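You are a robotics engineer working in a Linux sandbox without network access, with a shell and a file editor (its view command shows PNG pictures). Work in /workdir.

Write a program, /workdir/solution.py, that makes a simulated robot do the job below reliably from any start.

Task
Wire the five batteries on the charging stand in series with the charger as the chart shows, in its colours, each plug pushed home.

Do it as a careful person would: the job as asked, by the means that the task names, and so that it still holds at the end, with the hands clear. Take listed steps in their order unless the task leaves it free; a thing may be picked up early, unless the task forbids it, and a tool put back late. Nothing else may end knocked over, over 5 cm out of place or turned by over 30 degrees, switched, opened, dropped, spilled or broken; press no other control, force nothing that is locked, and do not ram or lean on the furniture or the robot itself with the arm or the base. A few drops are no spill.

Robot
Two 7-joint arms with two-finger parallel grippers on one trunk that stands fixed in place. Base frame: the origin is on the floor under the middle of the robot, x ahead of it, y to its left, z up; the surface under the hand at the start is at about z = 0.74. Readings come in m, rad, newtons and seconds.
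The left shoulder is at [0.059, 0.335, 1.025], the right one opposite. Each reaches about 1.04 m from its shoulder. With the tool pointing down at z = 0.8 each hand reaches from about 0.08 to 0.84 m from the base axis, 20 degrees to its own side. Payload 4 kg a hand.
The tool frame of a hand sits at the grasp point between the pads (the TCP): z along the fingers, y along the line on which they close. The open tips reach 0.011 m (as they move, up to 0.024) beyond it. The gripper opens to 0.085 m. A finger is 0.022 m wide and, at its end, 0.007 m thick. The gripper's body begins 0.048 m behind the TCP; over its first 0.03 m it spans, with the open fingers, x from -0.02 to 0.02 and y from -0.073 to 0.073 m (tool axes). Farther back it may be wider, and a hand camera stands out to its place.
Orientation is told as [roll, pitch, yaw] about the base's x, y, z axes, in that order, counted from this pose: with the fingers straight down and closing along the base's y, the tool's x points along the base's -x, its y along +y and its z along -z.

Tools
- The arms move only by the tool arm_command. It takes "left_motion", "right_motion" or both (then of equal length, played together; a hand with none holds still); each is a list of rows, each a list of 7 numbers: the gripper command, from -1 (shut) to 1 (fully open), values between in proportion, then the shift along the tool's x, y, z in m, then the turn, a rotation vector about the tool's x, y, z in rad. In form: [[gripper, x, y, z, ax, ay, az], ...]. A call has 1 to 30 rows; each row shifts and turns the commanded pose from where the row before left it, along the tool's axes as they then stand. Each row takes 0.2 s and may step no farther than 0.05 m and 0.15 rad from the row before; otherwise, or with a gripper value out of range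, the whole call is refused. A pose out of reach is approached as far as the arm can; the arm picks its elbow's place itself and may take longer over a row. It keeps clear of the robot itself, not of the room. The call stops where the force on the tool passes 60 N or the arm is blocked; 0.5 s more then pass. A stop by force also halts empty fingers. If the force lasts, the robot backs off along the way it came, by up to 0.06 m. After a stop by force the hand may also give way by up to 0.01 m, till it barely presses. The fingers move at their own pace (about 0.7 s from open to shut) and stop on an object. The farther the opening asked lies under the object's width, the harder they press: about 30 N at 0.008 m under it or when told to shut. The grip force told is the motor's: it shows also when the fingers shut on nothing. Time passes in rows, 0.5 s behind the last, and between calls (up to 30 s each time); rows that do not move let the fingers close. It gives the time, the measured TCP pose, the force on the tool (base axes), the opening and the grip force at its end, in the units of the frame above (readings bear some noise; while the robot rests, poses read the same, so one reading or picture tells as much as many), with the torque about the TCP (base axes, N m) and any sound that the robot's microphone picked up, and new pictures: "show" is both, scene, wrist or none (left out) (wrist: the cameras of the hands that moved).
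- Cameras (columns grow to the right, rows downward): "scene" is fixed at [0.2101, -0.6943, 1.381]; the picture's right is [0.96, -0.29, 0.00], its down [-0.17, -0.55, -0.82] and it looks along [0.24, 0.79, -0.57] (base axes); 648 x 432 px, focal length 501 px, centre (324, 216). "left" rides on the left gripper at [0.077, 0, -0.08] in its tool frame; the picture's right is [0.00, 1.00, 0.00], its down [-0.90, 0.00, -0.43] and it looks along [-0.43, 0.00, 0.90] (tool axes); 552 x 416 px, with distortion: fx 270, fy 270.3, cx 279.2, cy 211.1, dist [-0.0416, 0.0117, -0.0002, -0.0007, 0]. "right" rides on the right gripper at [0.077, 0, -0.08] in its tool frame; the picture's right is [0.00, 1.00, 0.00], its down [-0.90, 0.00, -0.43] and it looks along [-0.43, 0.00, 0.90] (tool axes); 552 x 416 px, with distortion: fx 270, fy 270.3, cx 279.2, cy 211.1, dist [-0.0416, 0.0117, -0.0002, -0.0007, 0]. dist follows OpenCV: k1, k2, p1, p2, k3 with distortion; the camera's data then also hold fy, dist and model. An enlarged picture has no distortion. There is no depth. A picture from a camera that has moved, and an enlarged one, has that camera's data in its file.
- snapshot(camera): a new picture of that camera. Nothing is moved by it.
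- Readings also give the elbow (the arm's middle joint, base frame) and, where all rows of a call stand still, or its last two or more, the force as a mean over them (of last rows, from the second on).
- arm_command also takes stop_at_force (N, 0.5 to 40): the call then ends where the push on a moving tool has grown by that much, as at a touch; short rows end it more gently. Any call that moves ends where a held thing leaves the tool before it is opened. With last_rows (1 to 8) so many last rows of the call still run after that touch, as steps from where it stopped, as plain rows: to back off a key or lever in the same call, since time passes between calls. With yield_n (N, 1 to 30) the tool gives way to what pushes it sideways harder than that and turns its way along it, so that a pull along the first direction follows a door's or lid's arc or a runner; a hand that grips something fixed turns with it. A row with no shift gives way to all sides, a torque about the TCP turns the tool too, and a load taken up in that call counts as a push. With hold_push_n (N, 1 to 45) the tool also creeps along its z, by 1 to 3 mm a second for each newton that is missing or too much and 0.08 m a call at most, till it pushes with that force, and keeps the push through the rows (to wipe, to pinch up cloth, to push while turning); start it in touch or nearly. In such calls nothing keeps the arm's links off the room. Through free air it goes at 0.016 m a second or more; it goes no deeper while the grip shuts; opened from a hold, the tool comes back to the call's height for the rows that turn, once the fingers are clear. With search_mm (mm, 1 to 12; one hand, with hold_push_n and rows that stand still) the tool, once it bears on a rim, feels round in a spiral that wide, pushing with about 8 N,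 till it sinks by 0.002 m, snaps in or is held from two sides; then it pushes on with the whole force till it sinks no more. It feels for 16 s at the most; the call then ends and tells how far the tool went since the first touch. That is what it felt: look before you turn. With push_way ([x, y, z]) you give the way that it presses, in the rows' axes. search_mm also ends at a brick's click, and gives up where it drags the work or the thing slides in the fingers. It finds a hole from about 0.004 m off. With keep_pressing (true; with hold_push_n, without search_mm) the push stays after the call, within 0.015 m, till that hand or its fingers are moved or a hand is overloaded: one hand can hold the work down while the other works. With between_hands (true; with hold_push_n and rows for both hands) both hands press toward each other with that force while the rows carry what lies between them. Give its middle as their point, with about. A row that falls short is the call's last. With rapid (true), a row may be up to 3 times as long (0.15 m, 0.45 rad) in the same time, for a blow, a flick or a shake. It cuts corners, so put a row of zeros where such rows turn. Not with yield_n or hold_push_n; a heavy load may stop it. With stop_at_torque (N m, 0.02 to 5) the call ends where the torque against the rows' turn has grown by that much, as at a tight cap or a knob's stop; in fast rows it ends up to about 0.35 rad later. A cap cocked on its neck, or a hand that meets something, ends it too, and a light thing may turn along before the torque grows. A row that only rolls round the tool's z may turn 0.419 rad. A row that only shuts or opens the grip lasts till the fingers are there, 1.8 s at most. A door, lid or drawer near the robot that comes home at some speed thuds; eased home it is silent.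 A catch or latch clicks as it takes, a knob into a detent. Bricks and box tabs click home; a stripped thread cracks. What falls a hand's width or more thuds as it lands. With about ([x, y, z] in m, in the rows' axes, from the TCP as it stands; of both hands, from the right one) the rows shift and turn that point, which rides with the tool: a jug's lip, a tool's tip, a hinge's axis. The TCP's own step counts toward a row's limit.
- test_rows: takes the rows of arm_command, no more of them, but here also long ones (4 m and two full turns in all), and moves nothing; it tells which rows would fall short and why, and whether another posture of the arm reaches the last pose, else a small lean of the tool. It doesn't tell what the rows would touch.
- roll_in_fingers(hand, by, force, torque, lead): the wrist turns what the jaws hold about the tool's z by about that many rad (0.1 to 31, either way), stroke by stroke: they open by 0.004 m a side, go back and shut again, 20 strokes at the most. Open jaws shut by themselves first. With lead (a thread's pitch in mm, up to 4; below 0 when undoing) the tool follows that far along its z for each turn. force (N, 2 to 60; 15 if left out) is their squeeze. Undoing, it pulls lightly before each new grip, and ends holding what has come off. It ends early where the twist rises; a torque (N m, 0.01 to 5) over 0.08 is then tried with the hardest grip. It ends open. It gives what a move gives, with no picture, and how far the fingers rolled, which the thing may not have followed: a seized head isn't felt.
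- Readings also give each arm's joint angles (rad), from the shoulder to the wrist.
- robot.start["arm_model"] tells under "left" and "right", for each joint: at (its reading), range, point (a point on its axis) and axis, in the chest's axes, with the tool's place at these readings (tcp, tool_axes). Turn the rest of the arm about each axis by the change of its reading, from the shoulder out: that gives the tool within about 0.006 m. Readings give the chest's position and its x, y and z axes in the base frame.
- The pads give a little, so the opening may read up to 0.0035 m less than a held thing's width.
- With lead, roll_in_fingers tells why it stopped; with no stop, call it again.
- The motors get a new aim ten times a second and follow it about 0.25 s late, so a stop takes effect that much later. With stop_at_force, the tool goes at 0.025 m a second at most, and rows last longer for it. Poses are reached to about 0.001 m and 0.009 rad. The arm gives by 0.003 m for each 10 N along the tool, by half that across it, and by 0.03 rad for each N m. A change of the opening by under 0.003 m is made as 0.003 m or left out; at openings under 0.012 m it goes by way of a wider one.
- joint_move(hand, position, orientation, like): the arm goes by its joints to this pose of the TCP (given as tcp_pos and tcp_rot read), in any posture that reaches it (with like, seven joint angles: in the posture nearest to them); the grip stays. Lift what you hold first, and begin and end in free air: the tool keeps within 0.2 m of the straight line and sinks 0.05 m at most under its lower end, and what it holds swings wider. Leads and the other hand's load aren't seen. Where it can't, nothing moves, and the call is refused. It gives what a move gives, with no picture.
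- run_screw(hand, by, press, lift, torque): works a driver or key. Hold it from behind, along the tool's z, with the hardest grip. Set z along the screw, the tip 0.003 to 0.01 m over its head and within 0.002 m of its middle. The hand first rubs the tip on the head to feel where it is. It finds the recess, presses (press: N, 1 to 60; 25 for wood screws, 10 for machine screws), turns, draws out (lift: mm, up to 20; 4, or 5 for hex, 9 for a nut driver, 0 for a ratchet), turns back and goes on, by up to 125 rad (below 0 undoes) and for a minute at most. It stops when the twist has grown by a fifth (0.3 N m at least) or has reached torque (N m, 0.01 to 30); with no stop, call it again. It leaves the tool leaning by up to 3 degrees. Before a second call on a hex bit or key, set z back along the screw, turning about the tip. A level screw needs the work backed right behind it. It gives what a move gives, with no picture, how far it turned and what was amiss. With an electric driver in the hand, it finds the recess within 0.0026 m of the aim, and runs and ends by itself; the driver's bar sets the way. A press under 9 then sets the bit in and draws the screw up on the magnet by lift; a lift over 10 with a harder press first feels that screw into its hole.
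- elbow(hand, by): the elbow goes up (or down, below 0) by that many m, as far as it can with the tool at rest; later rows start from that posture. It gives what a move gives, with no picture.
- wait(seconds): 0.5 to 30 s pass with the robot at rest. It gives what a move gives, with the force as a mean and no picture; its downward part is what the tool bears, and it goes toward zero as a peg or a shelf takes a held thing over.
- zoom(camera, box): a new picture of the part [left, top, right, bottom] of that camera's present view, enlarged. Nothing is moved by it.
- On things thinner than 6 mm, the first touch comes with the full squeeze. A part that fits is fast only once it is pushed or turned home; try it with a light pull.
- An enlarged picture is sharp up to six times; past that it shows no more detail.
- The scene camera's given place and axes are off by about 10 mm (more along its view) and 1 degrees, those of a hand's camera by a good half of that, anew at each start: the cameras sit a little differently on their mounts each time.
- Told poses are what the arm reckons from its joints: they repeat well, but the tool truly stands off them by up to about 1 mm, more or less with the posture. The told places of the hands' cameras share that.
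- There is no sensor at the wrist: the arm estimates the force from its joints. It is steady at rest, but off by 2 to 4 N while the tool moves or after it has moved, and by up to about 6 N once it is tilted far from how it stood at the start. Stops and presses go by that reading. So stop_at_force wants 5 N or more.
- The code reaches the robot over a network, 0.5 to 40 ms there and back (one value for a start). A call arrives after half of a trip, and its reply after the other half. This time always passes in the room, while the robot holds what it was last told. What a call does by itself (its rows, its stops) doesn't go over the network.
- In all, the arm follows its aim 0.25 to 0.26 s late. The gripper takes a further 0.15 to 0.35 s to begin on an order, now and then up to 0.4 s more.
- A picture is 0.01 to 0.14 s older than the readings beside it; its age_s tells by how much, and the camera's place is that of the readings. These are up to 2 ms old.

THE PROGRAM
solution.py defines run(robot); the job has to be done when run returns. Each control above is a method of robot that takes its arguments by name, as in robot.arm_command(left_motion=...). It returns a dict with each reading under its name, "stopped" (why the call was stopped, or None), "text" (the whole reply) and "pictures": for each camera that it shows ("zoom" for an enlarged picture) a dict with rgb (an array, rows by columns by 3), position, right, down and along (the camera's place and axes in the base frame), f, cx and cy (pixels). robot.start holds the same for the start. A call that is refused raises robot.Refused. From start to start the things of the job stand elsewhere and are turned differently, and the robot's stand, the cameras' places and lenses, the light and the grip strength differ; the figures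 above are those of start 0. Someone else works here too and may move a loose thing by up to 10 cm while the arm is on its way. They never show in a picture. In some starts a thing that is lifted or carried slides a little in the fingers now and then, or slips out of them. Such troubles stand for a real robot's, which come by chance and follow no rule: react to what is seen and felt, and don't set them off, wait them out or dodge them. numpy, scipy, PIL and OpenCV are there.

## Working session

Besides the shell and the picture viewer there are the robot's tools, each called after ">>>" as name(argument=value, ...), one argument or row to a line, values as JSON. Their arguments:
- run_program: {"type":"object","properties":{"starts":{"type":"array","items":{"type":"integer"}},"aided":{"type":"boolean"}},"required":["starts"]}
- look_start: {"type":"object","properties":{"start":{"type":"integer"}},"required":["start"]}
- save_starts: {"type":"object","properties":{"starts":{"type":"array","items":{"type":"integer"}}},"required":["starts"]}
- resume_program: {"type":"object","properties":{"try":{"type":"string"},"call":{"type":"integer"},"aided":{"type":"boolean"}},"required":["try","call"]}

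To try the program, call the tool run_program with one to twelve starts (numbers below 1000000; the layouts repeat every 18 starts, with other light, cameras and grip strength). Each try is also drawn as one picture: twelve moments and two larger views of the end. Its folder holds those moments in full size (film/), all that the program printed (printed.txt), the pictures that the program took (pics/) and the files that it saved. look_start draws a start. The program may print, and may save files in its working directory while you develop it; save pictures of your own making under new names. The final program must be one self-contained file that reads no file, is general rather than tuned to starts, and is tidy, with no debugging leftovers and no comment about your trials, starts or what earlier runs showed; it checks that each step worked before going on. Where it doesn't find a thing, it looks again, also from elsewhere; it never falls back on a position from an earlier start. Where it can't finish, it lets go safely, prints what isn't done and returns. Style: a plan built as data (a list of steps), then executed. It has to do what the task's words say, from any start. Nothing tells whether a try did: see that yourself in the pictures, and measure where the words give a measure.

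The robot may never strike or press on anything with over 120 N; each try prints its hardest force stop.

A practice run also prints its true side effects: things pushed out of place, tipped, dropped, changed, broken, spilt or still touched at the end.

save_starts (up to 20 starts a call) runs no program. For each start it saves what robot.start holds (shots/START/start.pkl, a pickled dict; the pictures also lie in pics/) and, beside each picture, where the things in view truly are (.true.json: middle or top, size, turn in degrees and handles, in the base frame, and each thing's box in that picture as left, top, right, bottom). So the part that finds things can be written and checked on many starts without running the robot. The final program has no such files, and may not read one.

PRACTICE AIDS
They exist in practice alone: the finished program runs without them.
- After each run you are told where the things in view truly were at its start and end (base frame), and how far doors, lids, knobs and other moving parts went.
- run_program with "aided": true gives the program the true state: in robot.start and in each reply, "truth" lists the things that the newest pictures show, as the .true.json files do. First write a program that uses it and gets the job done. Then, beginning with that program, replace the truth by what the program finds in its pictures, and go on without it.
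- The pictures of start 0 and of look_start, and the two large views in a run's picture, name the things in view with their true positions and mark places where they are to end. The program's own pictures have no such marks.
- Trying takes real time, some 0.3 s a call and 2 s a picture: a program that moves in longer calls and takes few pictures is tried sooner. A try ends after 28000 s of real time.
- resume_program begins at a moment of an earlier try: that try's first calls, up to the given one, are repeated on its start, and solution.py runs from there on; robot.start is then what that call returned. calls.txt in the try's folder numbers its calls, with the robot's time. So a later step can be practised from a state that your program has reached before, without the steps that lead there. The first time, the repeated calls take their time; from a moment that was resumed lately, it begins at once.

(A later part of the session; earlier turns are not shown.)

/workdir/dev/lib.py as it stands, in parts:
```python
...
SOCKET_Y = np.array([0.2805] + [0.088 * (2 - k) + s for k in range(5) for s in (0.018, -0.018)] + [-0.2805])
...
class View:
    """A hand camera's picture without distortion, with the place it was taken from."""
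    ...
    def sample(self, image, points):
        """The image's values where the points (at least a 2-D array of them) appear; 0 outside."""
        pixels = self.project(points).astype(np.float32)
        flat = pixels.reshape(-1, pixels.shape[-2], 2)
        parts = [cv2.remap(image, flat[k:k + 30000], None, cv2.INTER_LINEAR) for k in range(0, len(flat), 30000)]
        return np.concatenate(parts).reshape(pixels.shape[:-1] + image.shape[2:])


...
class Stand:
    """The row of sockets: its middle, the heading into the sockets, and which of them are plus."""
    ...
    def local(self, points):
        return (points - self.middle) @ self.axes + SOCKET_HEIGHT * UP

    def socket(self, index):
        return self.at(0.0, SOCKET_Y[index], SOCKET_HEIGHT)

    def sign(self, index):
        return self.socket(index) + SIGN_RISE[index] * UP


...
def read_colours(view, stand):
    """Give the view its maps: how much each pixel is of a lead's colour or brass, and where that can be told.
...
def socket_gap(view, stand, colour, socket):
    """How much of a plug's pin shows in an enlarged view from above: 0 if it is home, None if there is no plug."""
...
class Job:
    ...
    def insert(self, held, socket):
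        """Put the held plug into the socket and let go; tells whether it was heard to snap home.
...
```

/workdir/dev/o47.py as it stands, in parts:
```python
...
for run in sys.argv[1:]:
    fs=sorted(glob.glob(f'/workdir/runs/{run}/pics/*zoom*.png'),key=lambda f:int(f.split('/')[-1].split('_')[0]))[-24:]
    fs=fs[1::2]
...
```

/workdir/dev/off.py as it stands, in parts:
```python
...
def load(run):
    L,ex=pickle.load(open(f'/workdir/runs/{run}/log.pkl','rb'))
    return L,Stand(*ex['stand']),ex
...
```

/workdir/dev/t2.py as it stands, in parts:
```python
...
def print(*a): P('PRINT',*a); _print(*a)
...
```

View /workdir/pics/m2.png

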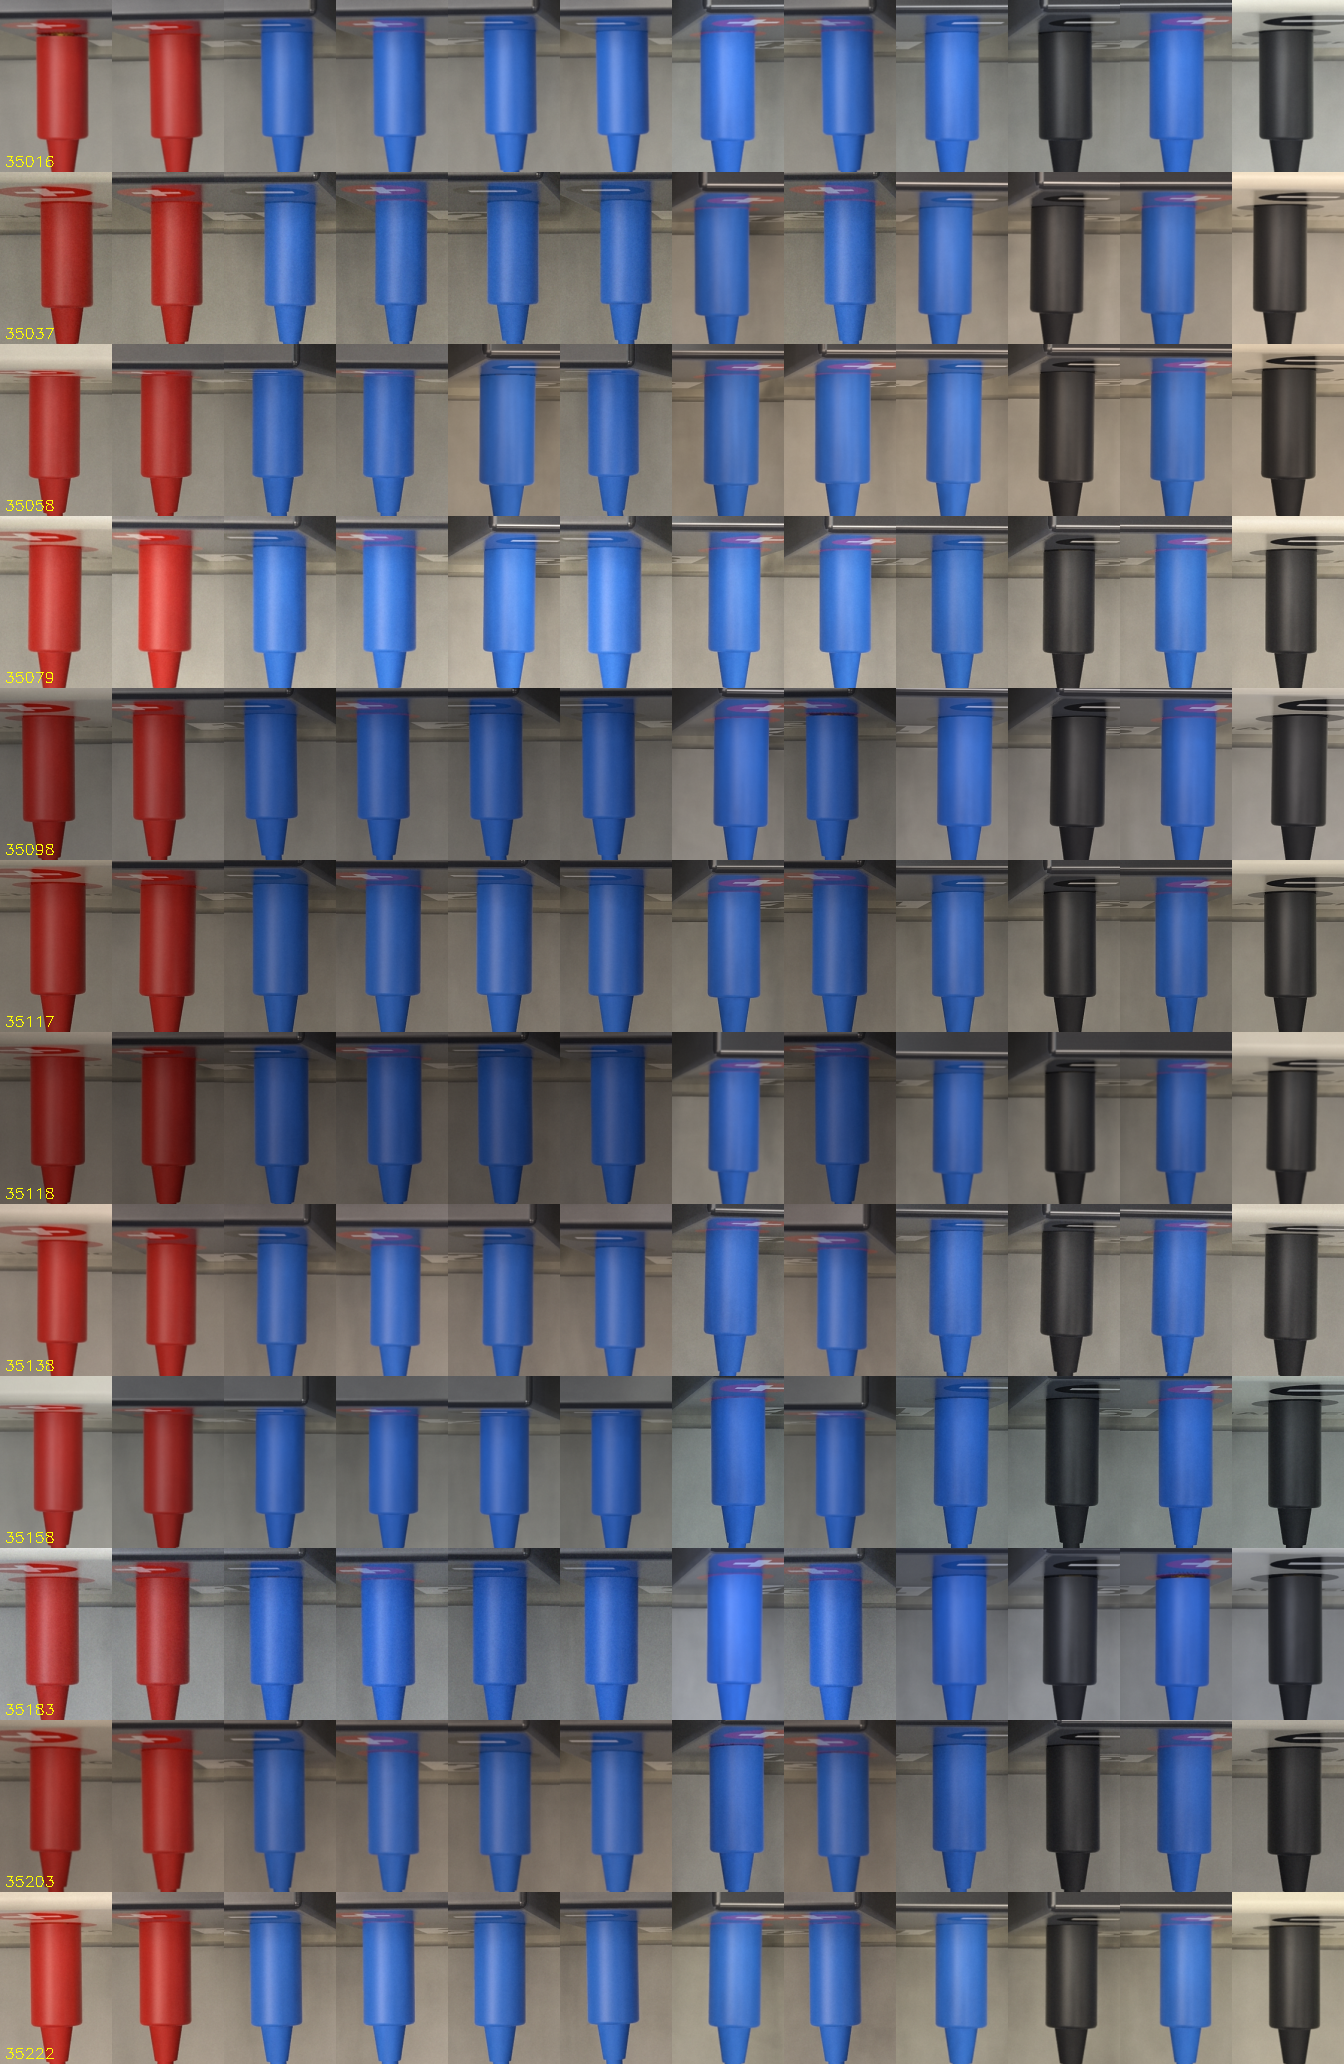

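View /workdir/pics/m.png

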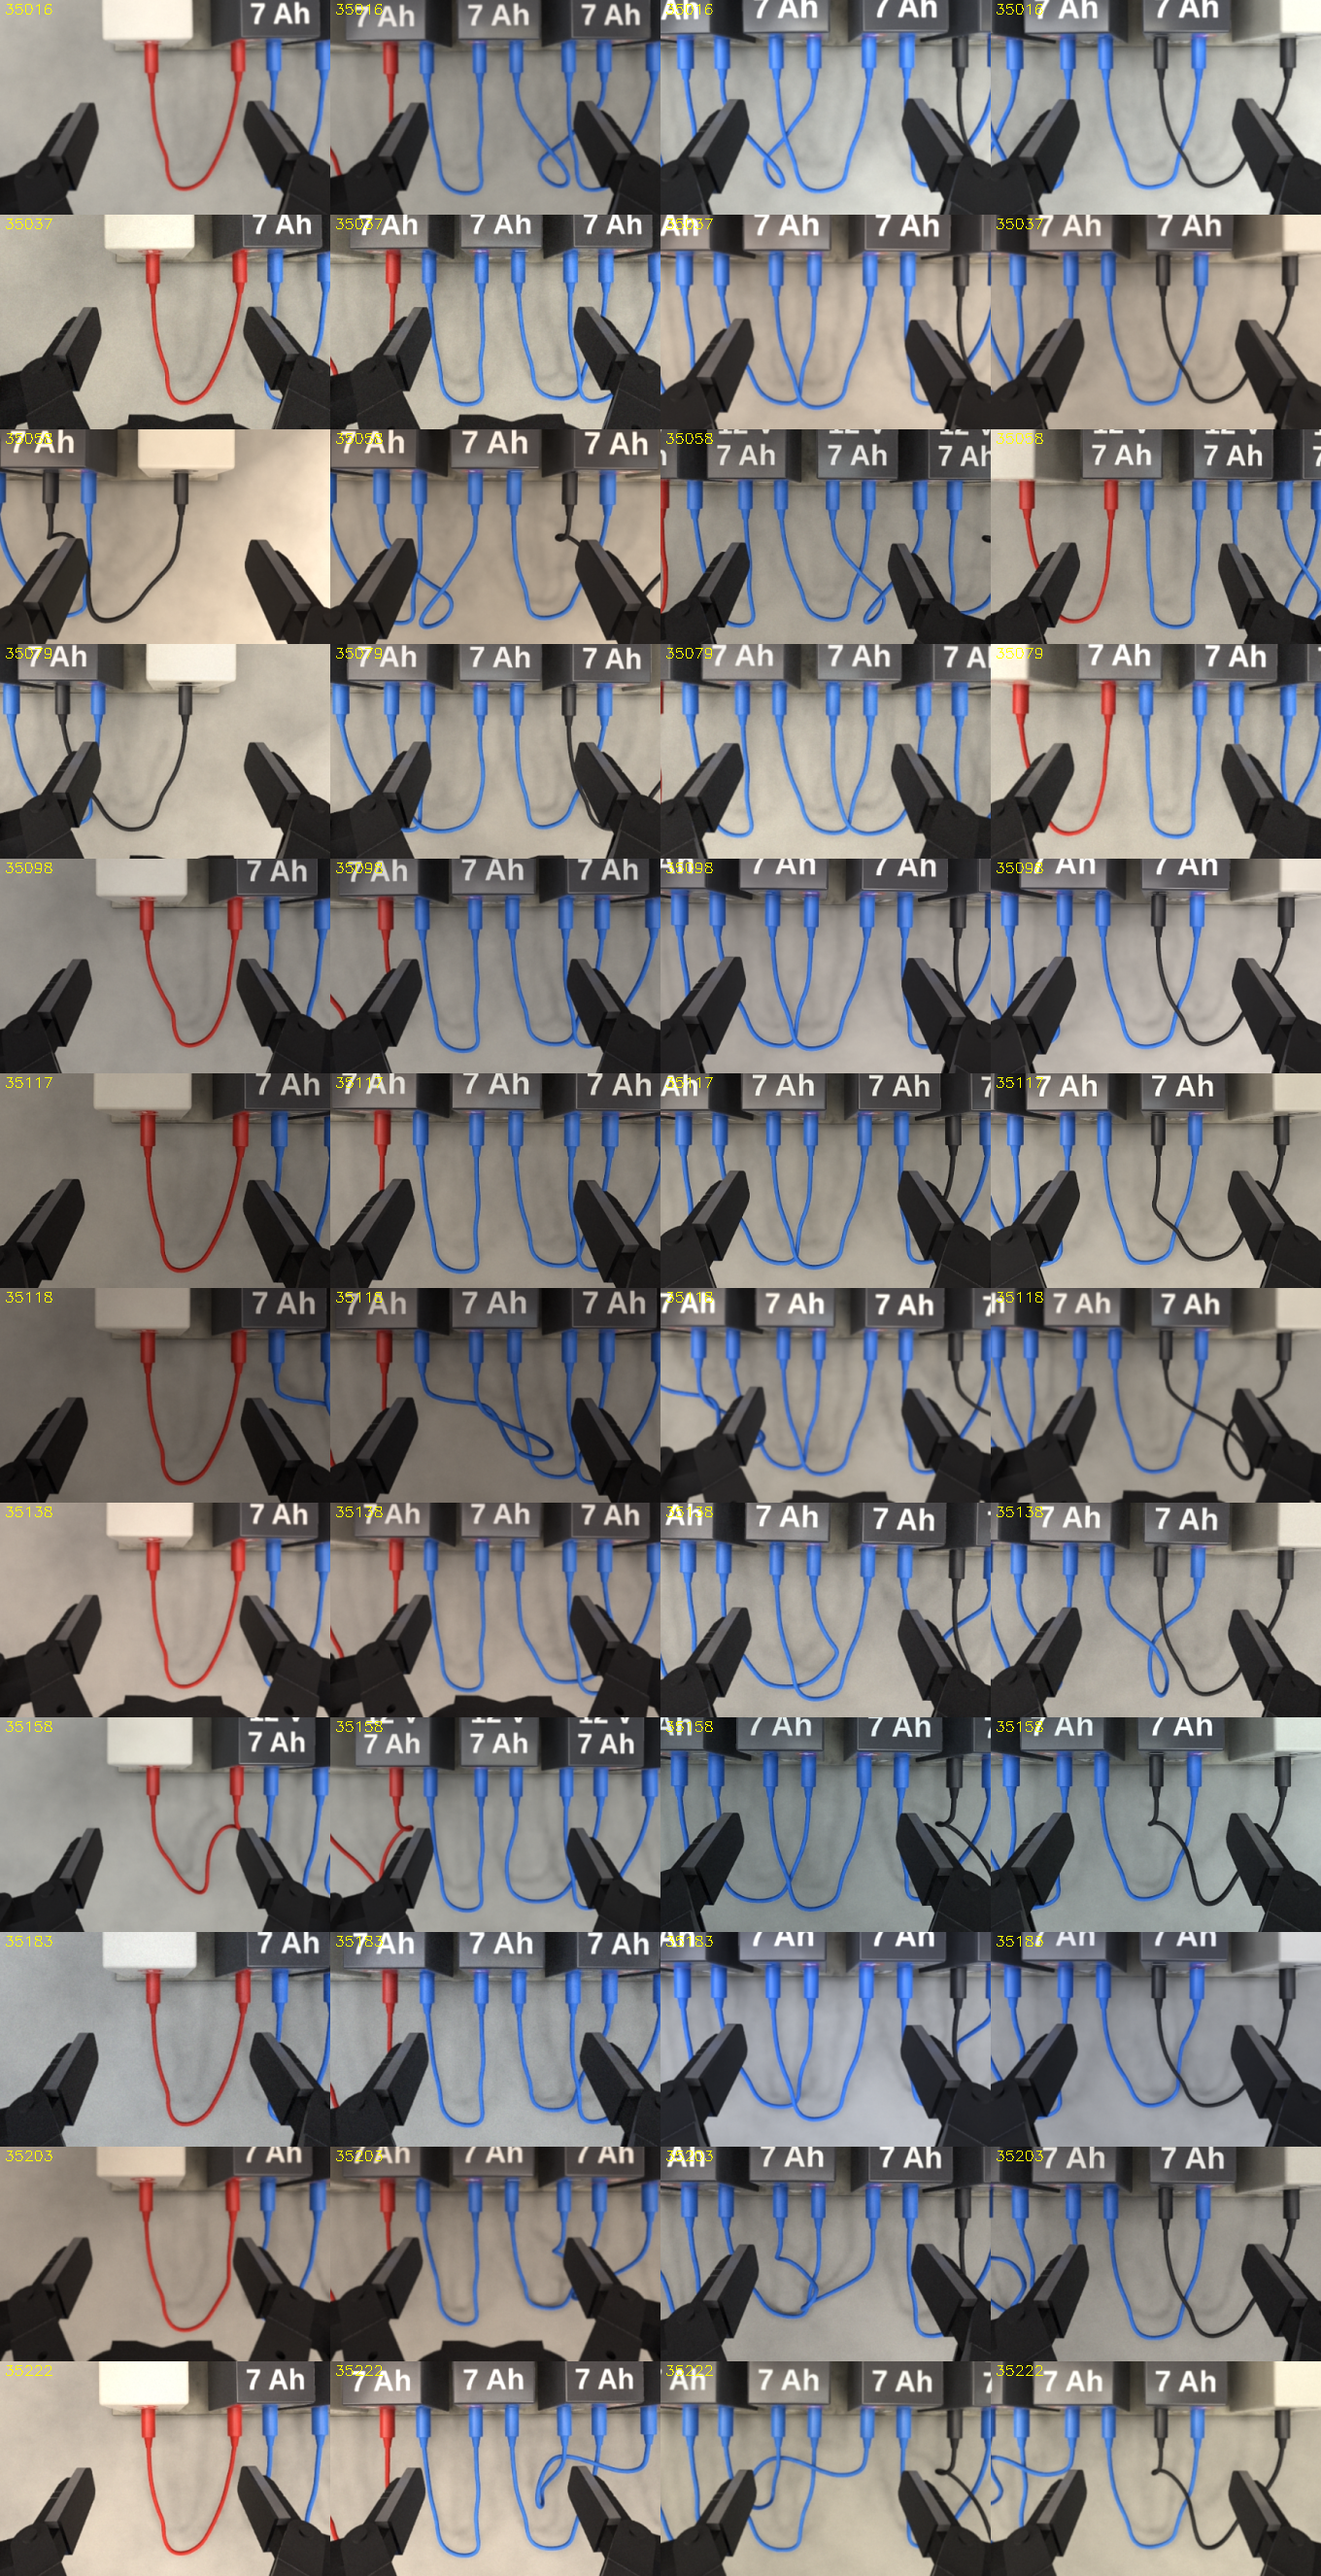

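```bash
cd /workdir && cat dev/log.py; cat dev/t2.py; cat dev/o39.py; cat dev/o41.py; cat dev/chk.sh; cat runs/032_start35016/pics/$(ls runs/032_start35016/pics | grep zoom | grep json | head -1)
```

```text
# ---- dev logging
import pickle, time
np.set_printoptions(precision=4,suppress=True,linewidth=170)
LOG=[]; TAG=['']
_view=Rig.view
def view(self,hand,box=None):
    pic=self.robot.zoom(camera=hand,box=box)["pictures"]["zoom"] if box else self.robot.snapshot(camera=hand)["pictures"][hand]
    v=View(pic,hand,self.mount_error[hand],self.pose(hand),self.opening(hand))
    v.n=len(LOG)
    LOG.append(dict(tag=TAG[0],args=(pic,hand,self.mount_error[hand].copy(),self.pose(hand),self.opening(hand)),box=box,time=self.reading['time']))
    return v
Rig.view=view
import traceback
def _f(p): return '%s%s(%.3f,%.3f,%.3f y%d p%d s%.2f)'%(p.colour[:3],'',*p.front,np.degrees(p.yaw),np.degrees(p.pitch),p.score) if p.socket is None else '@%d'%p.socket
EX={'scenes':[],'held':[],'gaps':[],'joints':[]}; JOB=[None]; LINES=[]; NCALL=[0]
def P(*a):
    LINES.append('[%4.0fs c%d v%d] '%(JOB[0].rig.reading['time'],NCALL[0],len(LOG))+' '.join(map(str,a)))
_print=print
def print(*a): P('PRINT',*a); _print(*a)
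def wrapf(owner,name,before=None,after=None):
    f=owner[name] if isinstance(owner,dict) else getattr(owner,name)
    def g(*a,**k):
        if before: before(*a,**k)
        t=time.process_time(); r=f(*a,**k)
        if after: after(r,time.process_time()-t,*a,**k)
        return r
    owner.__setitem__(name,g) if isinstance(owner,dict) else setattr(owner,name,g)
G=globals()
def _scene(r,t,views,stand,seated,mates,span,earlier=()):
    EX['scenes'].append(dict(views=[v.n for v in views],seated=dict(seated),span=span,mates=mates,earlier=[[(p.colour,p.front,p.way) for p in l.plugs] for l in earlier]))
    P('scene%d'%(len(EX['scenes'])-1),'%.1fs'%t,' | '.join(_f(l.plugs[0])+'-'+_f(l.plugs[1])+' m%.0f'%l.margin for l in r.leads if any(p.socket is None for p in l.plugs)),'LONE',[_f(p) for p in r.plugs if not r.lead_of(p)])
wrapf(G,'read_scene',after=_scene)
wrapf(G,'share_out',after=lambda r,t,plan,sc:P('plan',[(s.colour,s.sockets,round(s.near,2)) for s in plan]))
wrapf(G,'find_stand',after=lambda r,t,rig:(EX.update(stand=(r.middle,r.yaw,r.plus),mount=rig.mount_error),P('stand',r.middle,round(r.yaw,4))))
wrapf(G,'socket_gap',after=lambda r,t,v,stand,c,k:(EX['gaps'].append(([v.n],c,k)),P('gap',k,c,r if r is None else round(r*1e3,1))))
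def _choice(r,t,s,step,sc):
    if r is None: return P('CHOICE none')
    p,k,g=r; cov=sc.covered_to(p)
    if isinstance(g,Tug): P('TUG %.1fs'%t,_f(p),'->',k,g.hand,'cov',cov,'pinch',g.pose[0],'pull',g.pull,'yaw %.2f cost %.2f'%(outward_yaw(g.hand,g.pose[1]),g.cost))
    else: P('MOVE %.1fs'%t,_f(p),'->',k,g.hand,'cov',cov,'tilt %.2f back %.3f w %.3f sh %.4f rev %d dir %d cost %.2f'%(g.tilt,g.back,g.width,g.shift,g.reverse,g.direct,g.cost),'' if g.draw is None else 'DRAW %s'%g.draw[:2])
wrapf(Job,'choose',after=_choice)
wrapf(Job,'spot_again',after=lambda r,t,s,p:P('again',np.round((r.front-p.front)*1e3,1),'%.2f %.2f'%(r.yaw-p.yaw,r.score)))
wrapf(Job,'insert',after=lambda r,t,*a:P('inserted snap',r))
wrapf(Job,'press_home',after=lambda r,t,s,k,g,l:P('PRESSED',k,len(l)))
wrapf(Job,'lay_down',after=lambda r,t,*a:P('LAID'))
def _mv(r,t,s,h,*poses,**k):
    off=poses and not s.is_at(h,poses[-1])
    EX['joints'].append((NCALL[0],h,s.reading[h+'_joint angles'],s.reading[h+'_elbow'],s.pose(h),strain(h,s.pose(h))))
    if k.get('pressing') or not r or off or s.heard or k.get('width')==0 or 'hold_push_n' in k:
        P('  mv' if k.get('pressing') or k.get('width')==0 else '  ODD',h[0],'err',np.round((s.pose(h)[0]-(poses[-1][0] if poses else s.aim[h][0]))*1e3,1),'F',s.force(h),'op',s.opening(h),'gf',s.reading[h+'_grasp_force'],(s.reading['stopped'] or '')[:70],s.heard,s.reading[h+'_joint angles'] if off and not k.get('pressing') else '')
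    if 'search_mm' in k: P('SEARCH',s.reading['text'][:400].replace('\n',' / '))
wrapf(Rig,'move',after=_mv)
class Count:
    def __init__(s,r): s._r=r; s.start=r.start; s.Refused=r.Refused
    def __getattr__(s,n):
        f=getattr(s._r,n)
        def g(*a,**k):
            NCALL[0]+=1
            if n=='joint_move': P('JOINTMOVE',k['hand'],JOB[0].rig.reading[k['hand']+'_joint angles'])
            try: return f(*a,**k)
            except s.Refused as e: P('JOINTMOVE refused',str(e)[:200]); raise
        return g
_init=Job.__init__
def _i(s,r): JOB[0]=s; _init(s,r)
Job.__init__=_i
MAIN=[run]
def run(robot):
    t=time.time()
    try: MAIN[0](Count(robot))
    except Exception: P(traceback.format_exc()); _print(traceback.format_exc()[-600:])
    finally:
        P('real',round(time.time()-t)); _print('real',round(time.time()-t))
        open('log.txt','w').write('\n'.join(LINES)+'\n'); pickle.dump((LOG,EX),open('log.pkl','wb'))
import glob,re,sys,numpy as np
rows=[]
for f in sorted(sum([glob.glob(f'/workdir/runs/{r}_start*/log.txt') for r in sys.argv[1:]],[])):
    cur=None
    for l in open(f):
        m=re.search(r'MOVE \S+ (\w+)\((\S+),(\S+),(\S+) y(\S+) p(\S+) s(\S+)\) -> (\d+) (\w+) cov (\S+) tilt (\S+) back (\S+) w (\S+) sh (\S+) rev (\d) dir 1',l)
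        if m: cur=dict(run=f.split('/')[-2],m=m.groups(),search=0,n=0,first=None,again=None,t=l[:12],draw='DRAW' in l)
        elif cur and 'again [' in l: cur['again']=l.split('again')[1].strip()
        elif cur and 'SEARCH' in l: cur['search']=1
        elif cur and '  mv' in l:
            cur['n']+=1
            if cur['n']==2: cur['first']=float(re.search(r'err \[ *(\S+)',l)[1]); cur['gf']=re.search(r'gf (\S+)',l)[1]
        elif cur and ('inserted' in l or 'did not snap' in l or 'not find' in l):
            cur['ok']='True' in l; rows.append(cur); cur=None
        elif cur and ('PRINT' in l and 'inject' not in l or 'TUG' in l): cur=None
print(len(rows),'first',np.percentile([r['first'] for r in rows],[1,10,50,90,99]),'n',np.percentile([r['n'] for r in rows],[10,50,90,99]))
for r in rows:
    if r['search'] or not r['ok'] or r['n']>14:
        m=r['m']; print(r['run'][4:],m[0],'z',m[3],'y',m[4],'p',m[5],'s',m[6],'->',m[7],m[8][0],'cov',m[9][:5],'t',m[10],'b',m[11],'sh',m[13],'rev',m[14],'D' if r['draw'] else ' ',r['again'],'first',r['first'],'gf',r['gf'],'n',r['n'],'S' if r['search'] else '','OK' if r['ok'] else 'NOSNAP')
import glob,re,sys,pickle,numpy as np
from scipy.spatial.transform import Rotation
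np.set_printoptions(precision=2,suppress=True,linewidth=170)
SY=np.array([0.2805] + [0.088 * (2 - k) + s for k in range(5) for s in (0.018, -0.018)] + [-0.2805])
rows=[]
for d in sorted(sum([glob.glob(f'/workdir/runs/{r}_start*') for r in sys.argv[1:]],[])):
    L=open(d+'/log.txt').read().split('\n')
    LOG,EX=pickle.load(open(d+'/log.pkl','rb'))
    if 'stand' not in EX: continue
    J={j[0]:j for j in EX['joints']}
    mid,yaw,_=EX['stand']
    inward=np.array([np.cos(yaw),np.sin(yaw),0]); left=np.array([-np.sin(yaw),np.cos(yaw),0])
    for i,l in enumerate(L):
        if 'inserted snap True' not in l: continue
        k=max(j for j in range(i) if 'MOVE' in L[j])
        m=re.search(r'MOVE \S+ (\w+)\((\S+),(\S+),(\S+) y(\S+) p(\S+) s(\S+)\) -> (\d+) (\w+) cov (\S+) tilt (\S+) back (\S+) w (\S+) sh (\S+) rev (\d)',L[k]).groups()
        cs=[int(re.search(r' c(\d+)',x)[1]) for x in L[k:i] if '  mv' in x]
        grasp,pre,end=J[cs[0]][4],J[cs[1]-1][4],J[cs[-1]][4]
        hole=mid+SY[int(m[7])]*left
        hf=(hole-0.021*inward-pre[0])@pre[1]; hw=inward@pre[1]
        est=grasp[0]+grasp[1]@hf
        off=end[0]+end[1]@hf-hole
        srch=any('SEARCH' in x for x in L[k:i])
        rows.append([(est[2]-(mid[2]-0.0618)-0.007)*1e3,float(m[5]),off@inward*1e3,off@left*1e3,off[2]*1e3,srch,m[8]=='left',int(m[14]),len(cs),(mid[2]-0.0618-0.74)*1e3,int(m[7]),float(m[10]),m[0]=='bla',(end[1]@hw)[2]])
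R=np.array(rows,float); np.save('/tmp/R.npy',R)
f=R[R[:,1]==0]
print(len(R),len(f),'mean',f.mean(0),'\nsd',f.std(0))
for lo,hi in [(-3,-1),(-1,-0.5),(-.5,0),(0,.5),(.5,1),(1,1.5),(1.5,3)]:
    g=f[(f[:,0]>lo)&(f[:,0]<=hi)]
    if len(g): print(lo,hi,len(g),'dz %.2f sd %.2f search %.2f n %.1f'%(g[:,4].mean(),g[:,4].std(),g[:,5].mean(),g[:,8].mean()))
g=R[R[:,1]!=0]; print('pitched',len(g),g[:,4].mean(),g[:,4].std(),g[:,5].mean())
for c,n in [(6,'left'),(7,'rev'),(12,'black')]:
    for v in (0,1):
        g=f[f[:,c]==v]; print(n,v,len(g),'e %.2f dy %.2f sd %.2f dz %.2f sd %.2f search %.2f'%(g[:,0].mean(),g[:,3].mean(),g[:,3].std(),g[:,4].mean(),g[:,4].std(),g[:,5].mean()))
for k in range(12):
    g=f[f[:,10]==k]; print(k,len(g),'e %.2f dy %.2f sd %.2f dz %.2f sd %.2f search %.2f'%(g[:,0].mean(),g[:,3].mean(),g[:,3].std(),g[:,4].mean(),g[:,4].std(),g[:,5].mean()))
#!/bin/bash
# usage chk.sh RUN  -> unusual lines
for d in /workdir/runs/$1_start*; do echo "== $(basename $d) tugs $(grep -c TUG $d/log.txt) search $(grep -c SEARCH $d/log.txt) $(tail -1 $d/log.txt)"; grep "ODD\|PRINT\|PRESSED\|LAID\|JOINTMOVE\|none\|snap False\| gap \|Trace\|pop\|thud" $d/log.txt | grep -v " gap .* 0.0$\|All twelve" | cut -c1-${2:-150}; done
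{"position": [0.6253, 0.2904, 0.9988], "right": [-0.0042, -1.0, -0.0014], "down": [-1.0, 0.0042, 0.0062], "along": [-0.0062, 0.0014, -1.0], "f": 1196.3, "cx": -163.3, "cy": 159.3, "age_s": 0.046}
```

```bash
cd /workdir && sed -n 1,12p dev/o27.py; cat > dev/o48.py <<'E'
import sys,glob,pickle,re,numpy as np,cv2
sys.path.insert(0,'/workdir/dev')
from lib import *
from multiprocessing import Pool
def one(d):
    LOG,EX=pickle.load(open(d+'/log.pkl','rb'))
    if 'stand' not in EX: return []
    st=Stand(*EX['stand']); out=[]
    for (n,),c,k in EX['gaps']:
        v=read_colours(View(*LOG[n]['args']),st)
        o,a=np.arange(-0.004,0.054,0.0001),np.arange(-0.009,0.00901,0.00025)
        pts=st.socket(k)-o[:,None,None]*st.inward+a[:,None]*st.left
        out.append(dict(run=d.split('/')[-1],n=n,c=c,k=k,rgb=v.sample(v.rgb,pts),maps=v.sample(v.maps[c],pts),gap=socket_gap(v,st,c,k),cam=st.local(v.position)-[0,SOCKET_Y[k],0],last=n>=len(LOG)-48))
    return out
if __name__=='__main__':
    ds=sorted(sum([glob.glob(f'/workdir/runs/{r}_start*') for r in sys.argv[1:]],[]))
    R=sum(Pool(4).map(one,ds),[]); pickle.dump(R,open('/workdir/dev/cache/gaps.pkl','wb')); print(len(R))
E
nproc; time python3 dev/o48.py 026 027 028 029 030
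```

```text
exec(open('/workdir/dev/off.py').read())
ims=[]
for a in sys.argv[1:]:
    run,ns=a.split(':'); L,stand,ex=load(run)
    for n in map(int,ns.split(',')):
        im=View(*L[n]['args']).rgb.copy()
        im=cv2.resize(im,(452,340),interpolation=cv2.INTER_AREA); cv2.putText(im,run[9:]+' '+str(n),(5,20),0,.6,(255,255,0),2); ims.append(im)
grid(ims,3)
2
1642
real	1m35.184s
user	2m23.275s
sys	0m25.394s
```

```bash
cd /workdir && cat > dev/o49.py <<'E'
import pickle,numpy as np,cv2
R=pickle.load(open('/workdir/dev/cache/gaps.pkl','rb'))
o,a=np.arange(-0.004,0.054,0.0001),np.arange(-0.009,0.00901,0.00025)
def back(r):
    own=r['maps'][...,0]
    sh=own[:,(abs(a)>0.0048)&(abs(a)<0.0062)].mean(1)
    i=(o>0.024)&(o<0.040)
    top=np.median(sh[(o>0.015)&(o<0.024)])
    return 0.024+0.0001*np.clip(sh[i]/max(top,.3),0,1).sum()
def line(r):
    rgb=r['rgb'].astype(float)[:,abs(a)<0.002].mean(1)
    br=np.sort(r['maps'][:,abs(a)<0.004,1],axis=1)[:,-5]
    return 0.1*br[(o>-0.003)&(o<0.006)].sum()
for r in R: r['b']=back(r)*1e3; r['l']=line(r)
b=np.array([r['b'] for r in R]); l=np.array([r['l'] for r in R])
print(np.percentile(b,[1,10,50,90,99]),np.percentile(l,[1,10,50,90,95,99]))
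import collections
G=collections.defaultdict(list)
for r in R: G[r['run']].append(r)
for run,g in G.items():
    for r in g:
        same=[q['b'] for q in g if np.sign(q['cam'][1])==np.sign(r['cam'][1]) and (q['k']<6)==(r['k']<6) and abs(abs(q['cam'][1])-abs(r['cam'][1]))<.01]
        r['db']=r['b']-np.median(same)
P=[(R[i],R[i+1]) for i in range(0,len(R)-1) if R[i]['run']==R[i+1]['run'] and R[i]['k']==R[i+1]['k'] and R[i+1]['n']==R[i]['n']+2 and abs(R[i]['cam'][1])>0.055]
P.sort(key=lambda p:-max(p[0]['l'],p[1]['l']))
print(len(P))
for p,q in P[:48]: print(p['run'],p['k'],p['c'],'line %.2f %.2f db %.2f %.2f'%(p['l'],q['l'],p['db'],q['db']),p['gap'],q['gap'])
ims=[]
for p,q in P[:48]:
    im=np.hstack([cv2.resize(r['rgb'][:110],(73*1,44*2),interpolation=cv2.INTER_AREA) for r in (p,q)])[...,::-1].copy()
    cv2.putText(im,p['run'][9:]+' %d'%p['k'],(2,82),0,.4,(0,255,255),1); ims.append(im)
cv2.imwrite('/workdir/pics/m.png',np.vstack([np.hstack(ims[i:i+8]) for i in range(0,48,8)]))
pickle.dump(P,open('/tmp/P.pkl','wb'))
E
python3 dev/o49.py
```

```text
[26.32811613 27.22665062 29.12947083 35.55467987 39.8882346 ] [0.         0.         0.         0.         0.         1.13311168]
821
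029_start32090 5 blue line 0.00 4.95 db 3.92 3.25 0.0 0.005
029_start32090 5 blue line 0.00 4.94 db 4.14 3.53 0.0 0.0051
029_start32090 5 blue line 0.00 4.89 db 4.89 3.43 0.0 0.0051
029_start32090 5 blue line 0.00 4.88 db 3.46 3.07 0.0 0.005200000000000001
029_start32090 5 blue line 4.71 0.68 db 0.05 0.09 0.0047 0.0005
029_start32090 5 blue line 0.00 4.63 db 3.56 3.54 0.0 0.0047
029_start32090 5 blue line 4.60 0.63 db 0.57 -0.11 0.0045000000000000005 0.0005
029_start32090 5 blue line 4.58 0.44 db -0.11 0.06 0.0044 0.0
029_start32090 5 blue line 4.50 0.63 db -0.05 -0.06 0.0043 0.0005
029_start32090 5 blue line 4.39 0.01 db -0.12 -0.14 0.004200000000000001 0.0
029_start32090 5 blue line 0.00 4.36 db 4.12 3.51 0.0 0.0047
029_start32090 5 blue line 4.33 0.00 db 0.16 0.11 0.0041 0.0
027_start30091 5 blue line 3.39 2.90 db 0.41 2.86 0.0048000000000000004 0.0047
027_start30091 11 black line 2.94 2.63 db 6.73 5.66 0.0026000000000000003 0.0022
030_start33149 10 blue line 1.15 1.12 db 0.17 -0.64 0.0011 0.001
027_start30006 9 black line 0.77 0.63 db -1.44 -0.54 0.0007 0.0006000000000000001
028_start31009 6 blue line 0.66 0.74 db -0.24 -0.14 0.0006000000000000001 0.0006000000000000001
028_start31014 9 black line 0.52 0.56 db 0.33 0.34 0.0005 0.0005
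027_start30091 11 black line 0.44 0.19 db -0.40 0.45 0.0 0.0
030_start33084 8 blue line 0.36 0.32 db 0.35 1.10 0.0 0.0
030_start33079 7 blue line 0.07 0.29 db 1.40 0.32 0.0 0.0
026_start17152 11 black line 0.23 0.05 db 2.00 1.89 0.0 0.0
026_start17152 11 black line 0.18 0.04 db 1.72 1.97 0.0 0.0
030_start33079 3 blue line 0.15 0.08 db 0.71 -1.16 0.0 0.0
030_start33084 9 black line 0.13 0.00 db 0.74 2.72 0.0 0.0
026_start14125 7 blue line 0.13 0.01 db 2.15 1.43 0.0 0.0
027_start30006 11 black line 0.12 0.12 db 1.57 0.13 0.0 0.0
028_start31014 11 black line 0.09 0.07 db 1.64 1.62 0.0 0.0
027_start30091 11 black line 0.09 0.07 db 0.16 0.38 0.0 0.0
027_start30024 11 black line 0.06 0.01 db 0.24 -0.32 0.0 0.0
029_start32095 9 black line 0.06 0.00 db 0.00 -1.18 0.0 0.0
027_start30155 11 black line 0.04 0.05 db 0.40 0.38 0.0 0.0
027_start30091 9 black line 0.03 0.02 db -7.98 -3.59 None None
026_start23018 11 black line 0.03 0.00 db 0.00 -0.47 0.0 0.0
026_start15134 0 red line 0.03 0.00 db 1.89 2.05 0.0 0.0
029_start32174 11 black line 0.01 0.02 db 0.11 -3.14 0.0 0.0
029_start32004 11 black line 0.01 0.00 db 0.82 1.45 0.0 0.0
030_start33062 11 black line 0.01 0.00 db 0.28 0.52 0.0 0.0
029_start32135 1 red line 0.00 0.00 db -0.77 -0.04 0.0 0.0
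030_start33104 0 red line 0.00 0.00 db -0.96 -0.56 0.0 0.0
026_start20016 0 red line 0.00 0.00 db -0.82 -0.55 0.0 0.0
030_start33008 0 red line 0.00 0.00 db -0.11 -0.10 0.0 0.0
029_start32154 0 red line 0.00 0.00 db 0.41 -0.54 0.0 0.0
026_start22016 0 red line 0.00 0.00 db 0.03 0.01 0.0 0.0
026_start14125 0 red line 0.00 0.00 db 2.39 0.68 0.0 0.0
026_start14125 1 red line 0.00 0.00 db 0.08 0.21 0.0 0.0
026_start14125 2 blue line 0.00 0.00 db -0.08 0.29 0.0 0.0
026_start14125 3 blue line 0.00 0.00 db -0.31 -0.21 0.0 0.0
```

```bash
cd /workdir && for x in 030_start33149:10 027_start30006:9 028_start31009:6 028_start31014:9 030_start33084:8 030_start33079:7 030_start33079:3 030_start33008:4; do r=${x%:*}; k=${x#*:}; echo "== $x"; awk -v k="-> $k " 'index($0,k)&&/MOVE/{p=1;buf=""} p{buf=buf"\n"substr($0,1,150)} /inserted/&&p{p=0;out=buf} END{print out}' runs/$r/log.txt | grep -v again; done
```

```text
== 030_start33149:10

[ 371s c208 v48] MOVE 0.4s blu(0.502,-0.270,0.747 y-56 p0 s0.87) -> 10 right cov None tilt 0.30 back 0.017 w 0.024 sh 0.0000 rev 0 dir 1 cost -0.06 
[ 382s c213 v49]   mv r err [ 0.3 -0.2  0.3] F [ 0.4 -1.7  1.8] op 0.014 gf 30.9   
[ 396s c220 v49]   mv r err [-5.   0.4  0.1] F [ 0.8 -0.3 -1. ] op 0.014 gf 30.9 stopped in row 7 (right hand): the force on the tool changed by as mu
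[ 396s c221 v49]   mv r err [-3.9 -0.1  0.1] F [-6.7 -1.   1.7] op 0.014 gf 31.0   
[ 397s c222 v49]   mv r err [-7.3  0.5 -0.8] F [-11.2  -0.9   1.5] op 0.014 gf 31.0   
[ 398s c223 v49]   mv r err [-6.3  1.  -1.7] F [-10.3  -0.6   0.8] op 0.014 gf 30.7  heard: snap 
[ 399s c224 v49]   mv r err [-0.1 -0.2  0. ] F [-0.3 -1.9 -0.1] op 0.014 gf 31.1   
[ 401s c226 v49] inserted snap True
== 027_start30006:9

[ 439s c257 v56] MOVE 0.6s bla(0.389,-0.143,0.748 y112 p-16 s0.86) -> 9 right cov 0.0 tilt 0.00 back 0.017 w 0.024 sh 0.0000 rev 0 dir 1 cost 0.37 DRA
[ 457s c263 v57]   mv r err [ 0.2  0.4 -0.1] F [0.8 1.1 2.1] op 0.014 gf 28.9   
[ 474s c270 v57]   mv r err [-7.7  0.5 -0.5] F [-1.3  0.4 -0.1] op 0.0135 gf 28.6 stopped in row 7 (right hand): the force on the tool changed by as m
[ 475s c271 v57]   mv r err [-4.   0.3 -0.3] F [-6.5  1.   0.4] op 0.0135 gf 28.7   
[ 476s c272 v57]   mv r err [-7.8  0.2 -0.5] F [-11.5   0.7   1. ] op 0.0135 gf 28.1   
[ 476s c273 v57]   mv r err [-6.3 -0.2  1. ] F [-10.1   0.5   2.3] op 0.0135 gf 28.3   
[ 477s c274 v57]   mv r err [-10.1  -0.1  -0.1] F [-15.3   0.5   3.4] op 0.0135 gf 28.8   
[ 478s c275 v57]   mv r err [-10.    0.1  -1.5] F [-16.    0.7   0.3] op 0.0135 gf 28.8   
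[ 479s c276 v57]   mv r err [-7.6 -0.3 -1.4] F [-11.4  -0.3   0.7] op 0.0135 gf 29.2  heard: snap 
[ 479s c277 v57]   mv r err [-0.3  0.1  0.2] F [-0.7  2.7 -0.8] op 0.0135 gf 28.7   
[ 482s c279 v57] inserted snap True
== 028_start31009:6

[  70s c45 v21] MOVE 1.1s blu(0.573,0.013,0.747 y26 p0 s0.89) -> 6 left cov None tilt 0.30 back 0.017 w 0.024 sh 0.0000 rev 0 dir 1 cost 0.01 
[  84s c50 v22]   mv l err [-0.1  0.1 -0.3] F [1.3 0.3 1.8] op 0.0137 gf 32.4   
[  97s c57 v22]   mv l err [-4.4 -0.2  0.1] F [-7.3  2.2  2.7] op 0.0137 gf 31.8   
[  98s c58 v22]   mv l err [-7.3 -1.1 -0.8] F [-11.9   2.5   3.2] op 0.0137 gf 31.7   
[  99s c59 v22]   mv l err [-10.4  -2.2  -1.4] F [-16.4   2.3   3.3] op 0.0137 gf 32.0   
[  99s c60 v22]   mv l err [-9.7 -2.8 -2.3] F [-14.6   0.2   2.2] op 0.0137 gf 31.6  heard: snap 
[ 100s c61 v22]   mv l err [ 0.   0.  -0.1] F [ 0.2 -1.1 -0.2] op 0.0137 gf 31.5   
[ 103s c63 v22] inserted snap True
== 028_start31014:9

[ 460s c274 v56] MOVE 0.6s bla(0.383,-0.148,0.747 y119 p-13 s0.81) -> 9 right cov 0.0 tilt 0.07 back 0.017 w 0.024 sh 0.0000 rev 0 dir 1 cost 0.31 DRA
[ 477s c280 v57]   mv r err [-0.1  0.1 -0.1] F [0.8 0.7 2.1] op 0.0139 gf 26.1   
[ 496s c288 v57]   mv r err [-3.6 -0.5  0.9] F [-6.8 -0.8  3.7] op 0.0139 gf 25.8   
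[ 496s c289 v57]   mv r err [-6.6 -0.1 -0.6] F [-11.4   0.4   2.8] op 0.0139 gf 25.8   
[ 497s c290 v57]   mv r err [-5.9 -0.1 -1.4] F [-9.6  1.   0.7] op 0.0139 gf 25.7  heard: snap 
[ 498s c291 v57]   mv r err [ 0.  -0.1  0. ] F [-0.4  0.9  0.3] op 0.0139 gf 26.2   
[ 500s c293 v57] inserted snap True
== 030_start33084:8

[ 354s c198 v44] MOVE 0.7s blu(0.427,-0.222,0.747 y-15 p0 s0.81) -> 8 right cov None tilt 0.20 back 0.017 w 0.024 sh 0.0000 rev 0 dir 1 cost 0.07 
[ 365s c203 v45]   mv r err [-0.   0.2 -0. ] F [ 0.1 -2.8 -1.6] op 0.014 gf 25.9   
[ 384s c211 v45]   mv r err [-4.1  0.1  0.5] F [-7.6 -3.3  0.4] op 0.014 gf 25.4   
[ 384s c212 v45]   mv r err [-6.9  1.  -0.5] F [-11.8  -2.8   0.5] op 0.014 gf 25.6   
[ 385s c213 v45]   mv r err [-9.5  1.2 -1.4] F [-17.   -2.7   0.9] op 0.014 gf 24.9   
[ 386s c214 v45]   mv r err [-6.9  1.4 -2. ] F [-11.3  -0.9  -2.4] op 0.014 gf 26.3  heard: snap 
[ 386s c215 v45]   mv r err [0. 0. 0.] F [-0.1 -1.7 -2. ] op 0.014 gf 25.9   
[ 389s c217 v45] inserted snap True
== 030_start33079:7

[ 161s c97 v29] MOVE 3.1s blu(0.558,-0.082,0.747 y-27 p0 s0.88) -> 7 left cov None tilt 0.30 back 0.017 w 0.024 sh 0.0000 rev 0 dir 1 cost 0.06 
[ 180s c102 v30]   mv l err [0.1 0.1 0.1] F [-1.3  2.   0.1] op 0.014 gf 42.9   
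[ 193s c109 v30]   mv l err [-4.  -0.4  0.6] F [-9.5  1.8  1.8] op 0.014 gf 43.4   
[ 194s c110 v30]   mv l err [-6.5 -0.4 -0.6] F [-13.7   2.1   1.5] op 0.014 gf 42.9   
[ 195s c111 v30]   mv l err [-9.6 -0.8 -1.3] F [-16.9   3.    2.2] op 0.014 gf 42.2   
[ 196s c112 v30]   mv l err [-9.4 -1.4 -2.8] F [-16.4   1.9  -0.2] op 0.014 gf 43.1  heard: snap 
[ 196s c113 v30]   mv l err [-0.1  0.   0. ] F [-3.2 -0.3 -1. ] op 0.014 gf 42.1   
[ 198s c115 v30] inserted snap True
== 030_start33079:3

[ 353s c186 v44] MOVE 1.0s blu(0.503,0.200,0.747 y-1 p0 s0.89) -> 3 left cov None tilt 0.30 back 0.017 w 0.024 sh 0.0000 rev 0 dir 1 cost -0.03 
[ 365s c191 v45]   mv l err [0.1 0.1 0. ] F [0.2 1.6 0.3] op 0.014 gf 43.0   
[ 382s c198 v45]   mv l err [-3.8  0.1  0.2] F [-10.6   3.    3.7] op 0.014 gf 42.6   
[ 383s c199 v45]   mv l err [-6.8 -0.7 -1.6] F [-14.1   2.1   2.9] op 0.014 gf 42.6   
[ 384s c200 v45]   mv l err [-5.9 -1.2 -3.3] F [-11.2   1.7   0.6] op 0.014 gf 43.1  heard: snap 
[ 384s c201 v45]   mv l err [0.1 0.1 0. ] F [-2.6  1.2  0.3] op 0.014 gf 42.4   
[ 387s c203 v45] inserted snap True
== 030_start33008:4

[ 135s c70 v26] MOVE 0.5s blu(0.539,0.141,0.747 y60 p0 s0.87) -> 4 left cov None tilt 0.30 back 0.017 w 0.024 sh 0.0000 rev 0 dir 1 cost -0.02 
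[ 153s c75 v27]   mv l err [0.3 0.1 0.3] F [ 1.   0.7 -0.7] op 0.0136 gf 39.7   
[ 167s c82 v27]   mv l err [-4.2 -0.4  0.7] F [-7.  -1.4  1.7] op 0.0136 gf 39.7   
[ 167s c83 v27]   mv l err [-6.8  0.5 -0.7] F [-11.8   2.    1.5] op 0.0136 gf 39.4   
[ 168s c84 v27]   mv l err [-6.2 -0.4 -1.9] F [-10.3   0.1   0.6] op 0.0136 gf 39.8  heard: snap 
[ 169s c85 v27]   mv l err [ 0.  -0.1  0. ] F [-0.4 -1.1 -0.6] op 0.0136 gf 39.1   
[ 171s c87 v27] inserted snap True
```

```bash
cd /workdir && cat > dev/o50.py <<'E'
import sys,glob,cv2,json,numpy as np
ims=[]
for run,y in [('032_start35016',0.22),('032_start35098',-0.078),('032_start35183',-0.204),('032_start35037',0.27)]:
    fs=sorted(glob.glob(f'/workdir/runs/{run}/pics/*zoom*.png'),key=lambda f:int(f.split('/')[-1].split('_')[0]))[-24:]
    def off(f):
        j=json.load(open(f[:-4]+'.json')); h,w=cv2.imread(f).shape[:2]
        r=np.array(j['along'])+np.array(j['right'])*(w/2-j['cx'])/j['f']+np.array(j['down'])*(h/2-j['cy'])/j['f']
        p=np.array(j['position']); return abs((p+r*(0.802-p[2])/r[2])[1]-y)
    for f in sorted(fs,key=off)[:2]:
        im=cv2.imread(f); h,w=im.shape[:2]; im=im[:int(h*.3),int(w*.38):int(w*.62)]
        im=cv2.resize(im,(330,310),interpolation=cv2.INTER_CUBIC); cv2.putText(im,run[9:],(4,300),0,.6,(0,255,255),1); ims.append(im)
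cv2.imwrite('/workdir/pics/m.png',np.vstack([np.hstack(ims[i:i+4]) for i in (0,4)]))
E
python3 dev/o50.py; cp -r src dev/src_v032; cp solution.py dev/solution_v032.py; grep -n "def push" -A 20 src/60_job.py
```

```text
278:    def push(self, held, hole, force, idle, leans):
279-        """Push the held plug on with this force, over the reading when idle, and give way to any from the side.
280-        Where it sticks, lean it in these ways. Tells whether it was heard to snap home."""
281-        rig, stand, hand = self.rig, self.stand, self.hand
282-        straight, leans = rig.aim[hand][1], list(leans)
283-        while leans and "snap" not in rig.heard and self.depth(held, hole) < PIN_LENGTH + 0.003:
284-            (at, axes), before = rig.aim[hand], self.depth(held, hole)
285-            pivot, missing = hole + at - rig.pose(hand)[0], rig.force(hand) - idle + force * stand.inward
286-            leant = turn(leans[0][0] * UP + (leans[0][1] - SAG * force) * stand.left) @ straight
287-            shift = np.clip(missing / ARM_STIFFNESS, -0.004, 0.004)
288-            rig.move(hand, (pivot + leant @ axes.T @ (at - pivot) + shift, leant), pressing=True)
289-            stuck = self.depth(held, hole) - before < 0.0004 and missing @ stand.inward < 6
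290-            if stuck or np.linalg.norm(at - rig.pose(hand)[0]) > 0.03:
291-                leans.pop(0)
292-        snapped = "snap" in rig.heard
293-        rig.move(hand, rig.pose(hand), step=0.008, pressing=True)
294-        return snapped
295-
296-    def insert(self, held, socket):
297-        """Put the held plug into the socket and let go; tells whether it was heard to snap home.
298-
```

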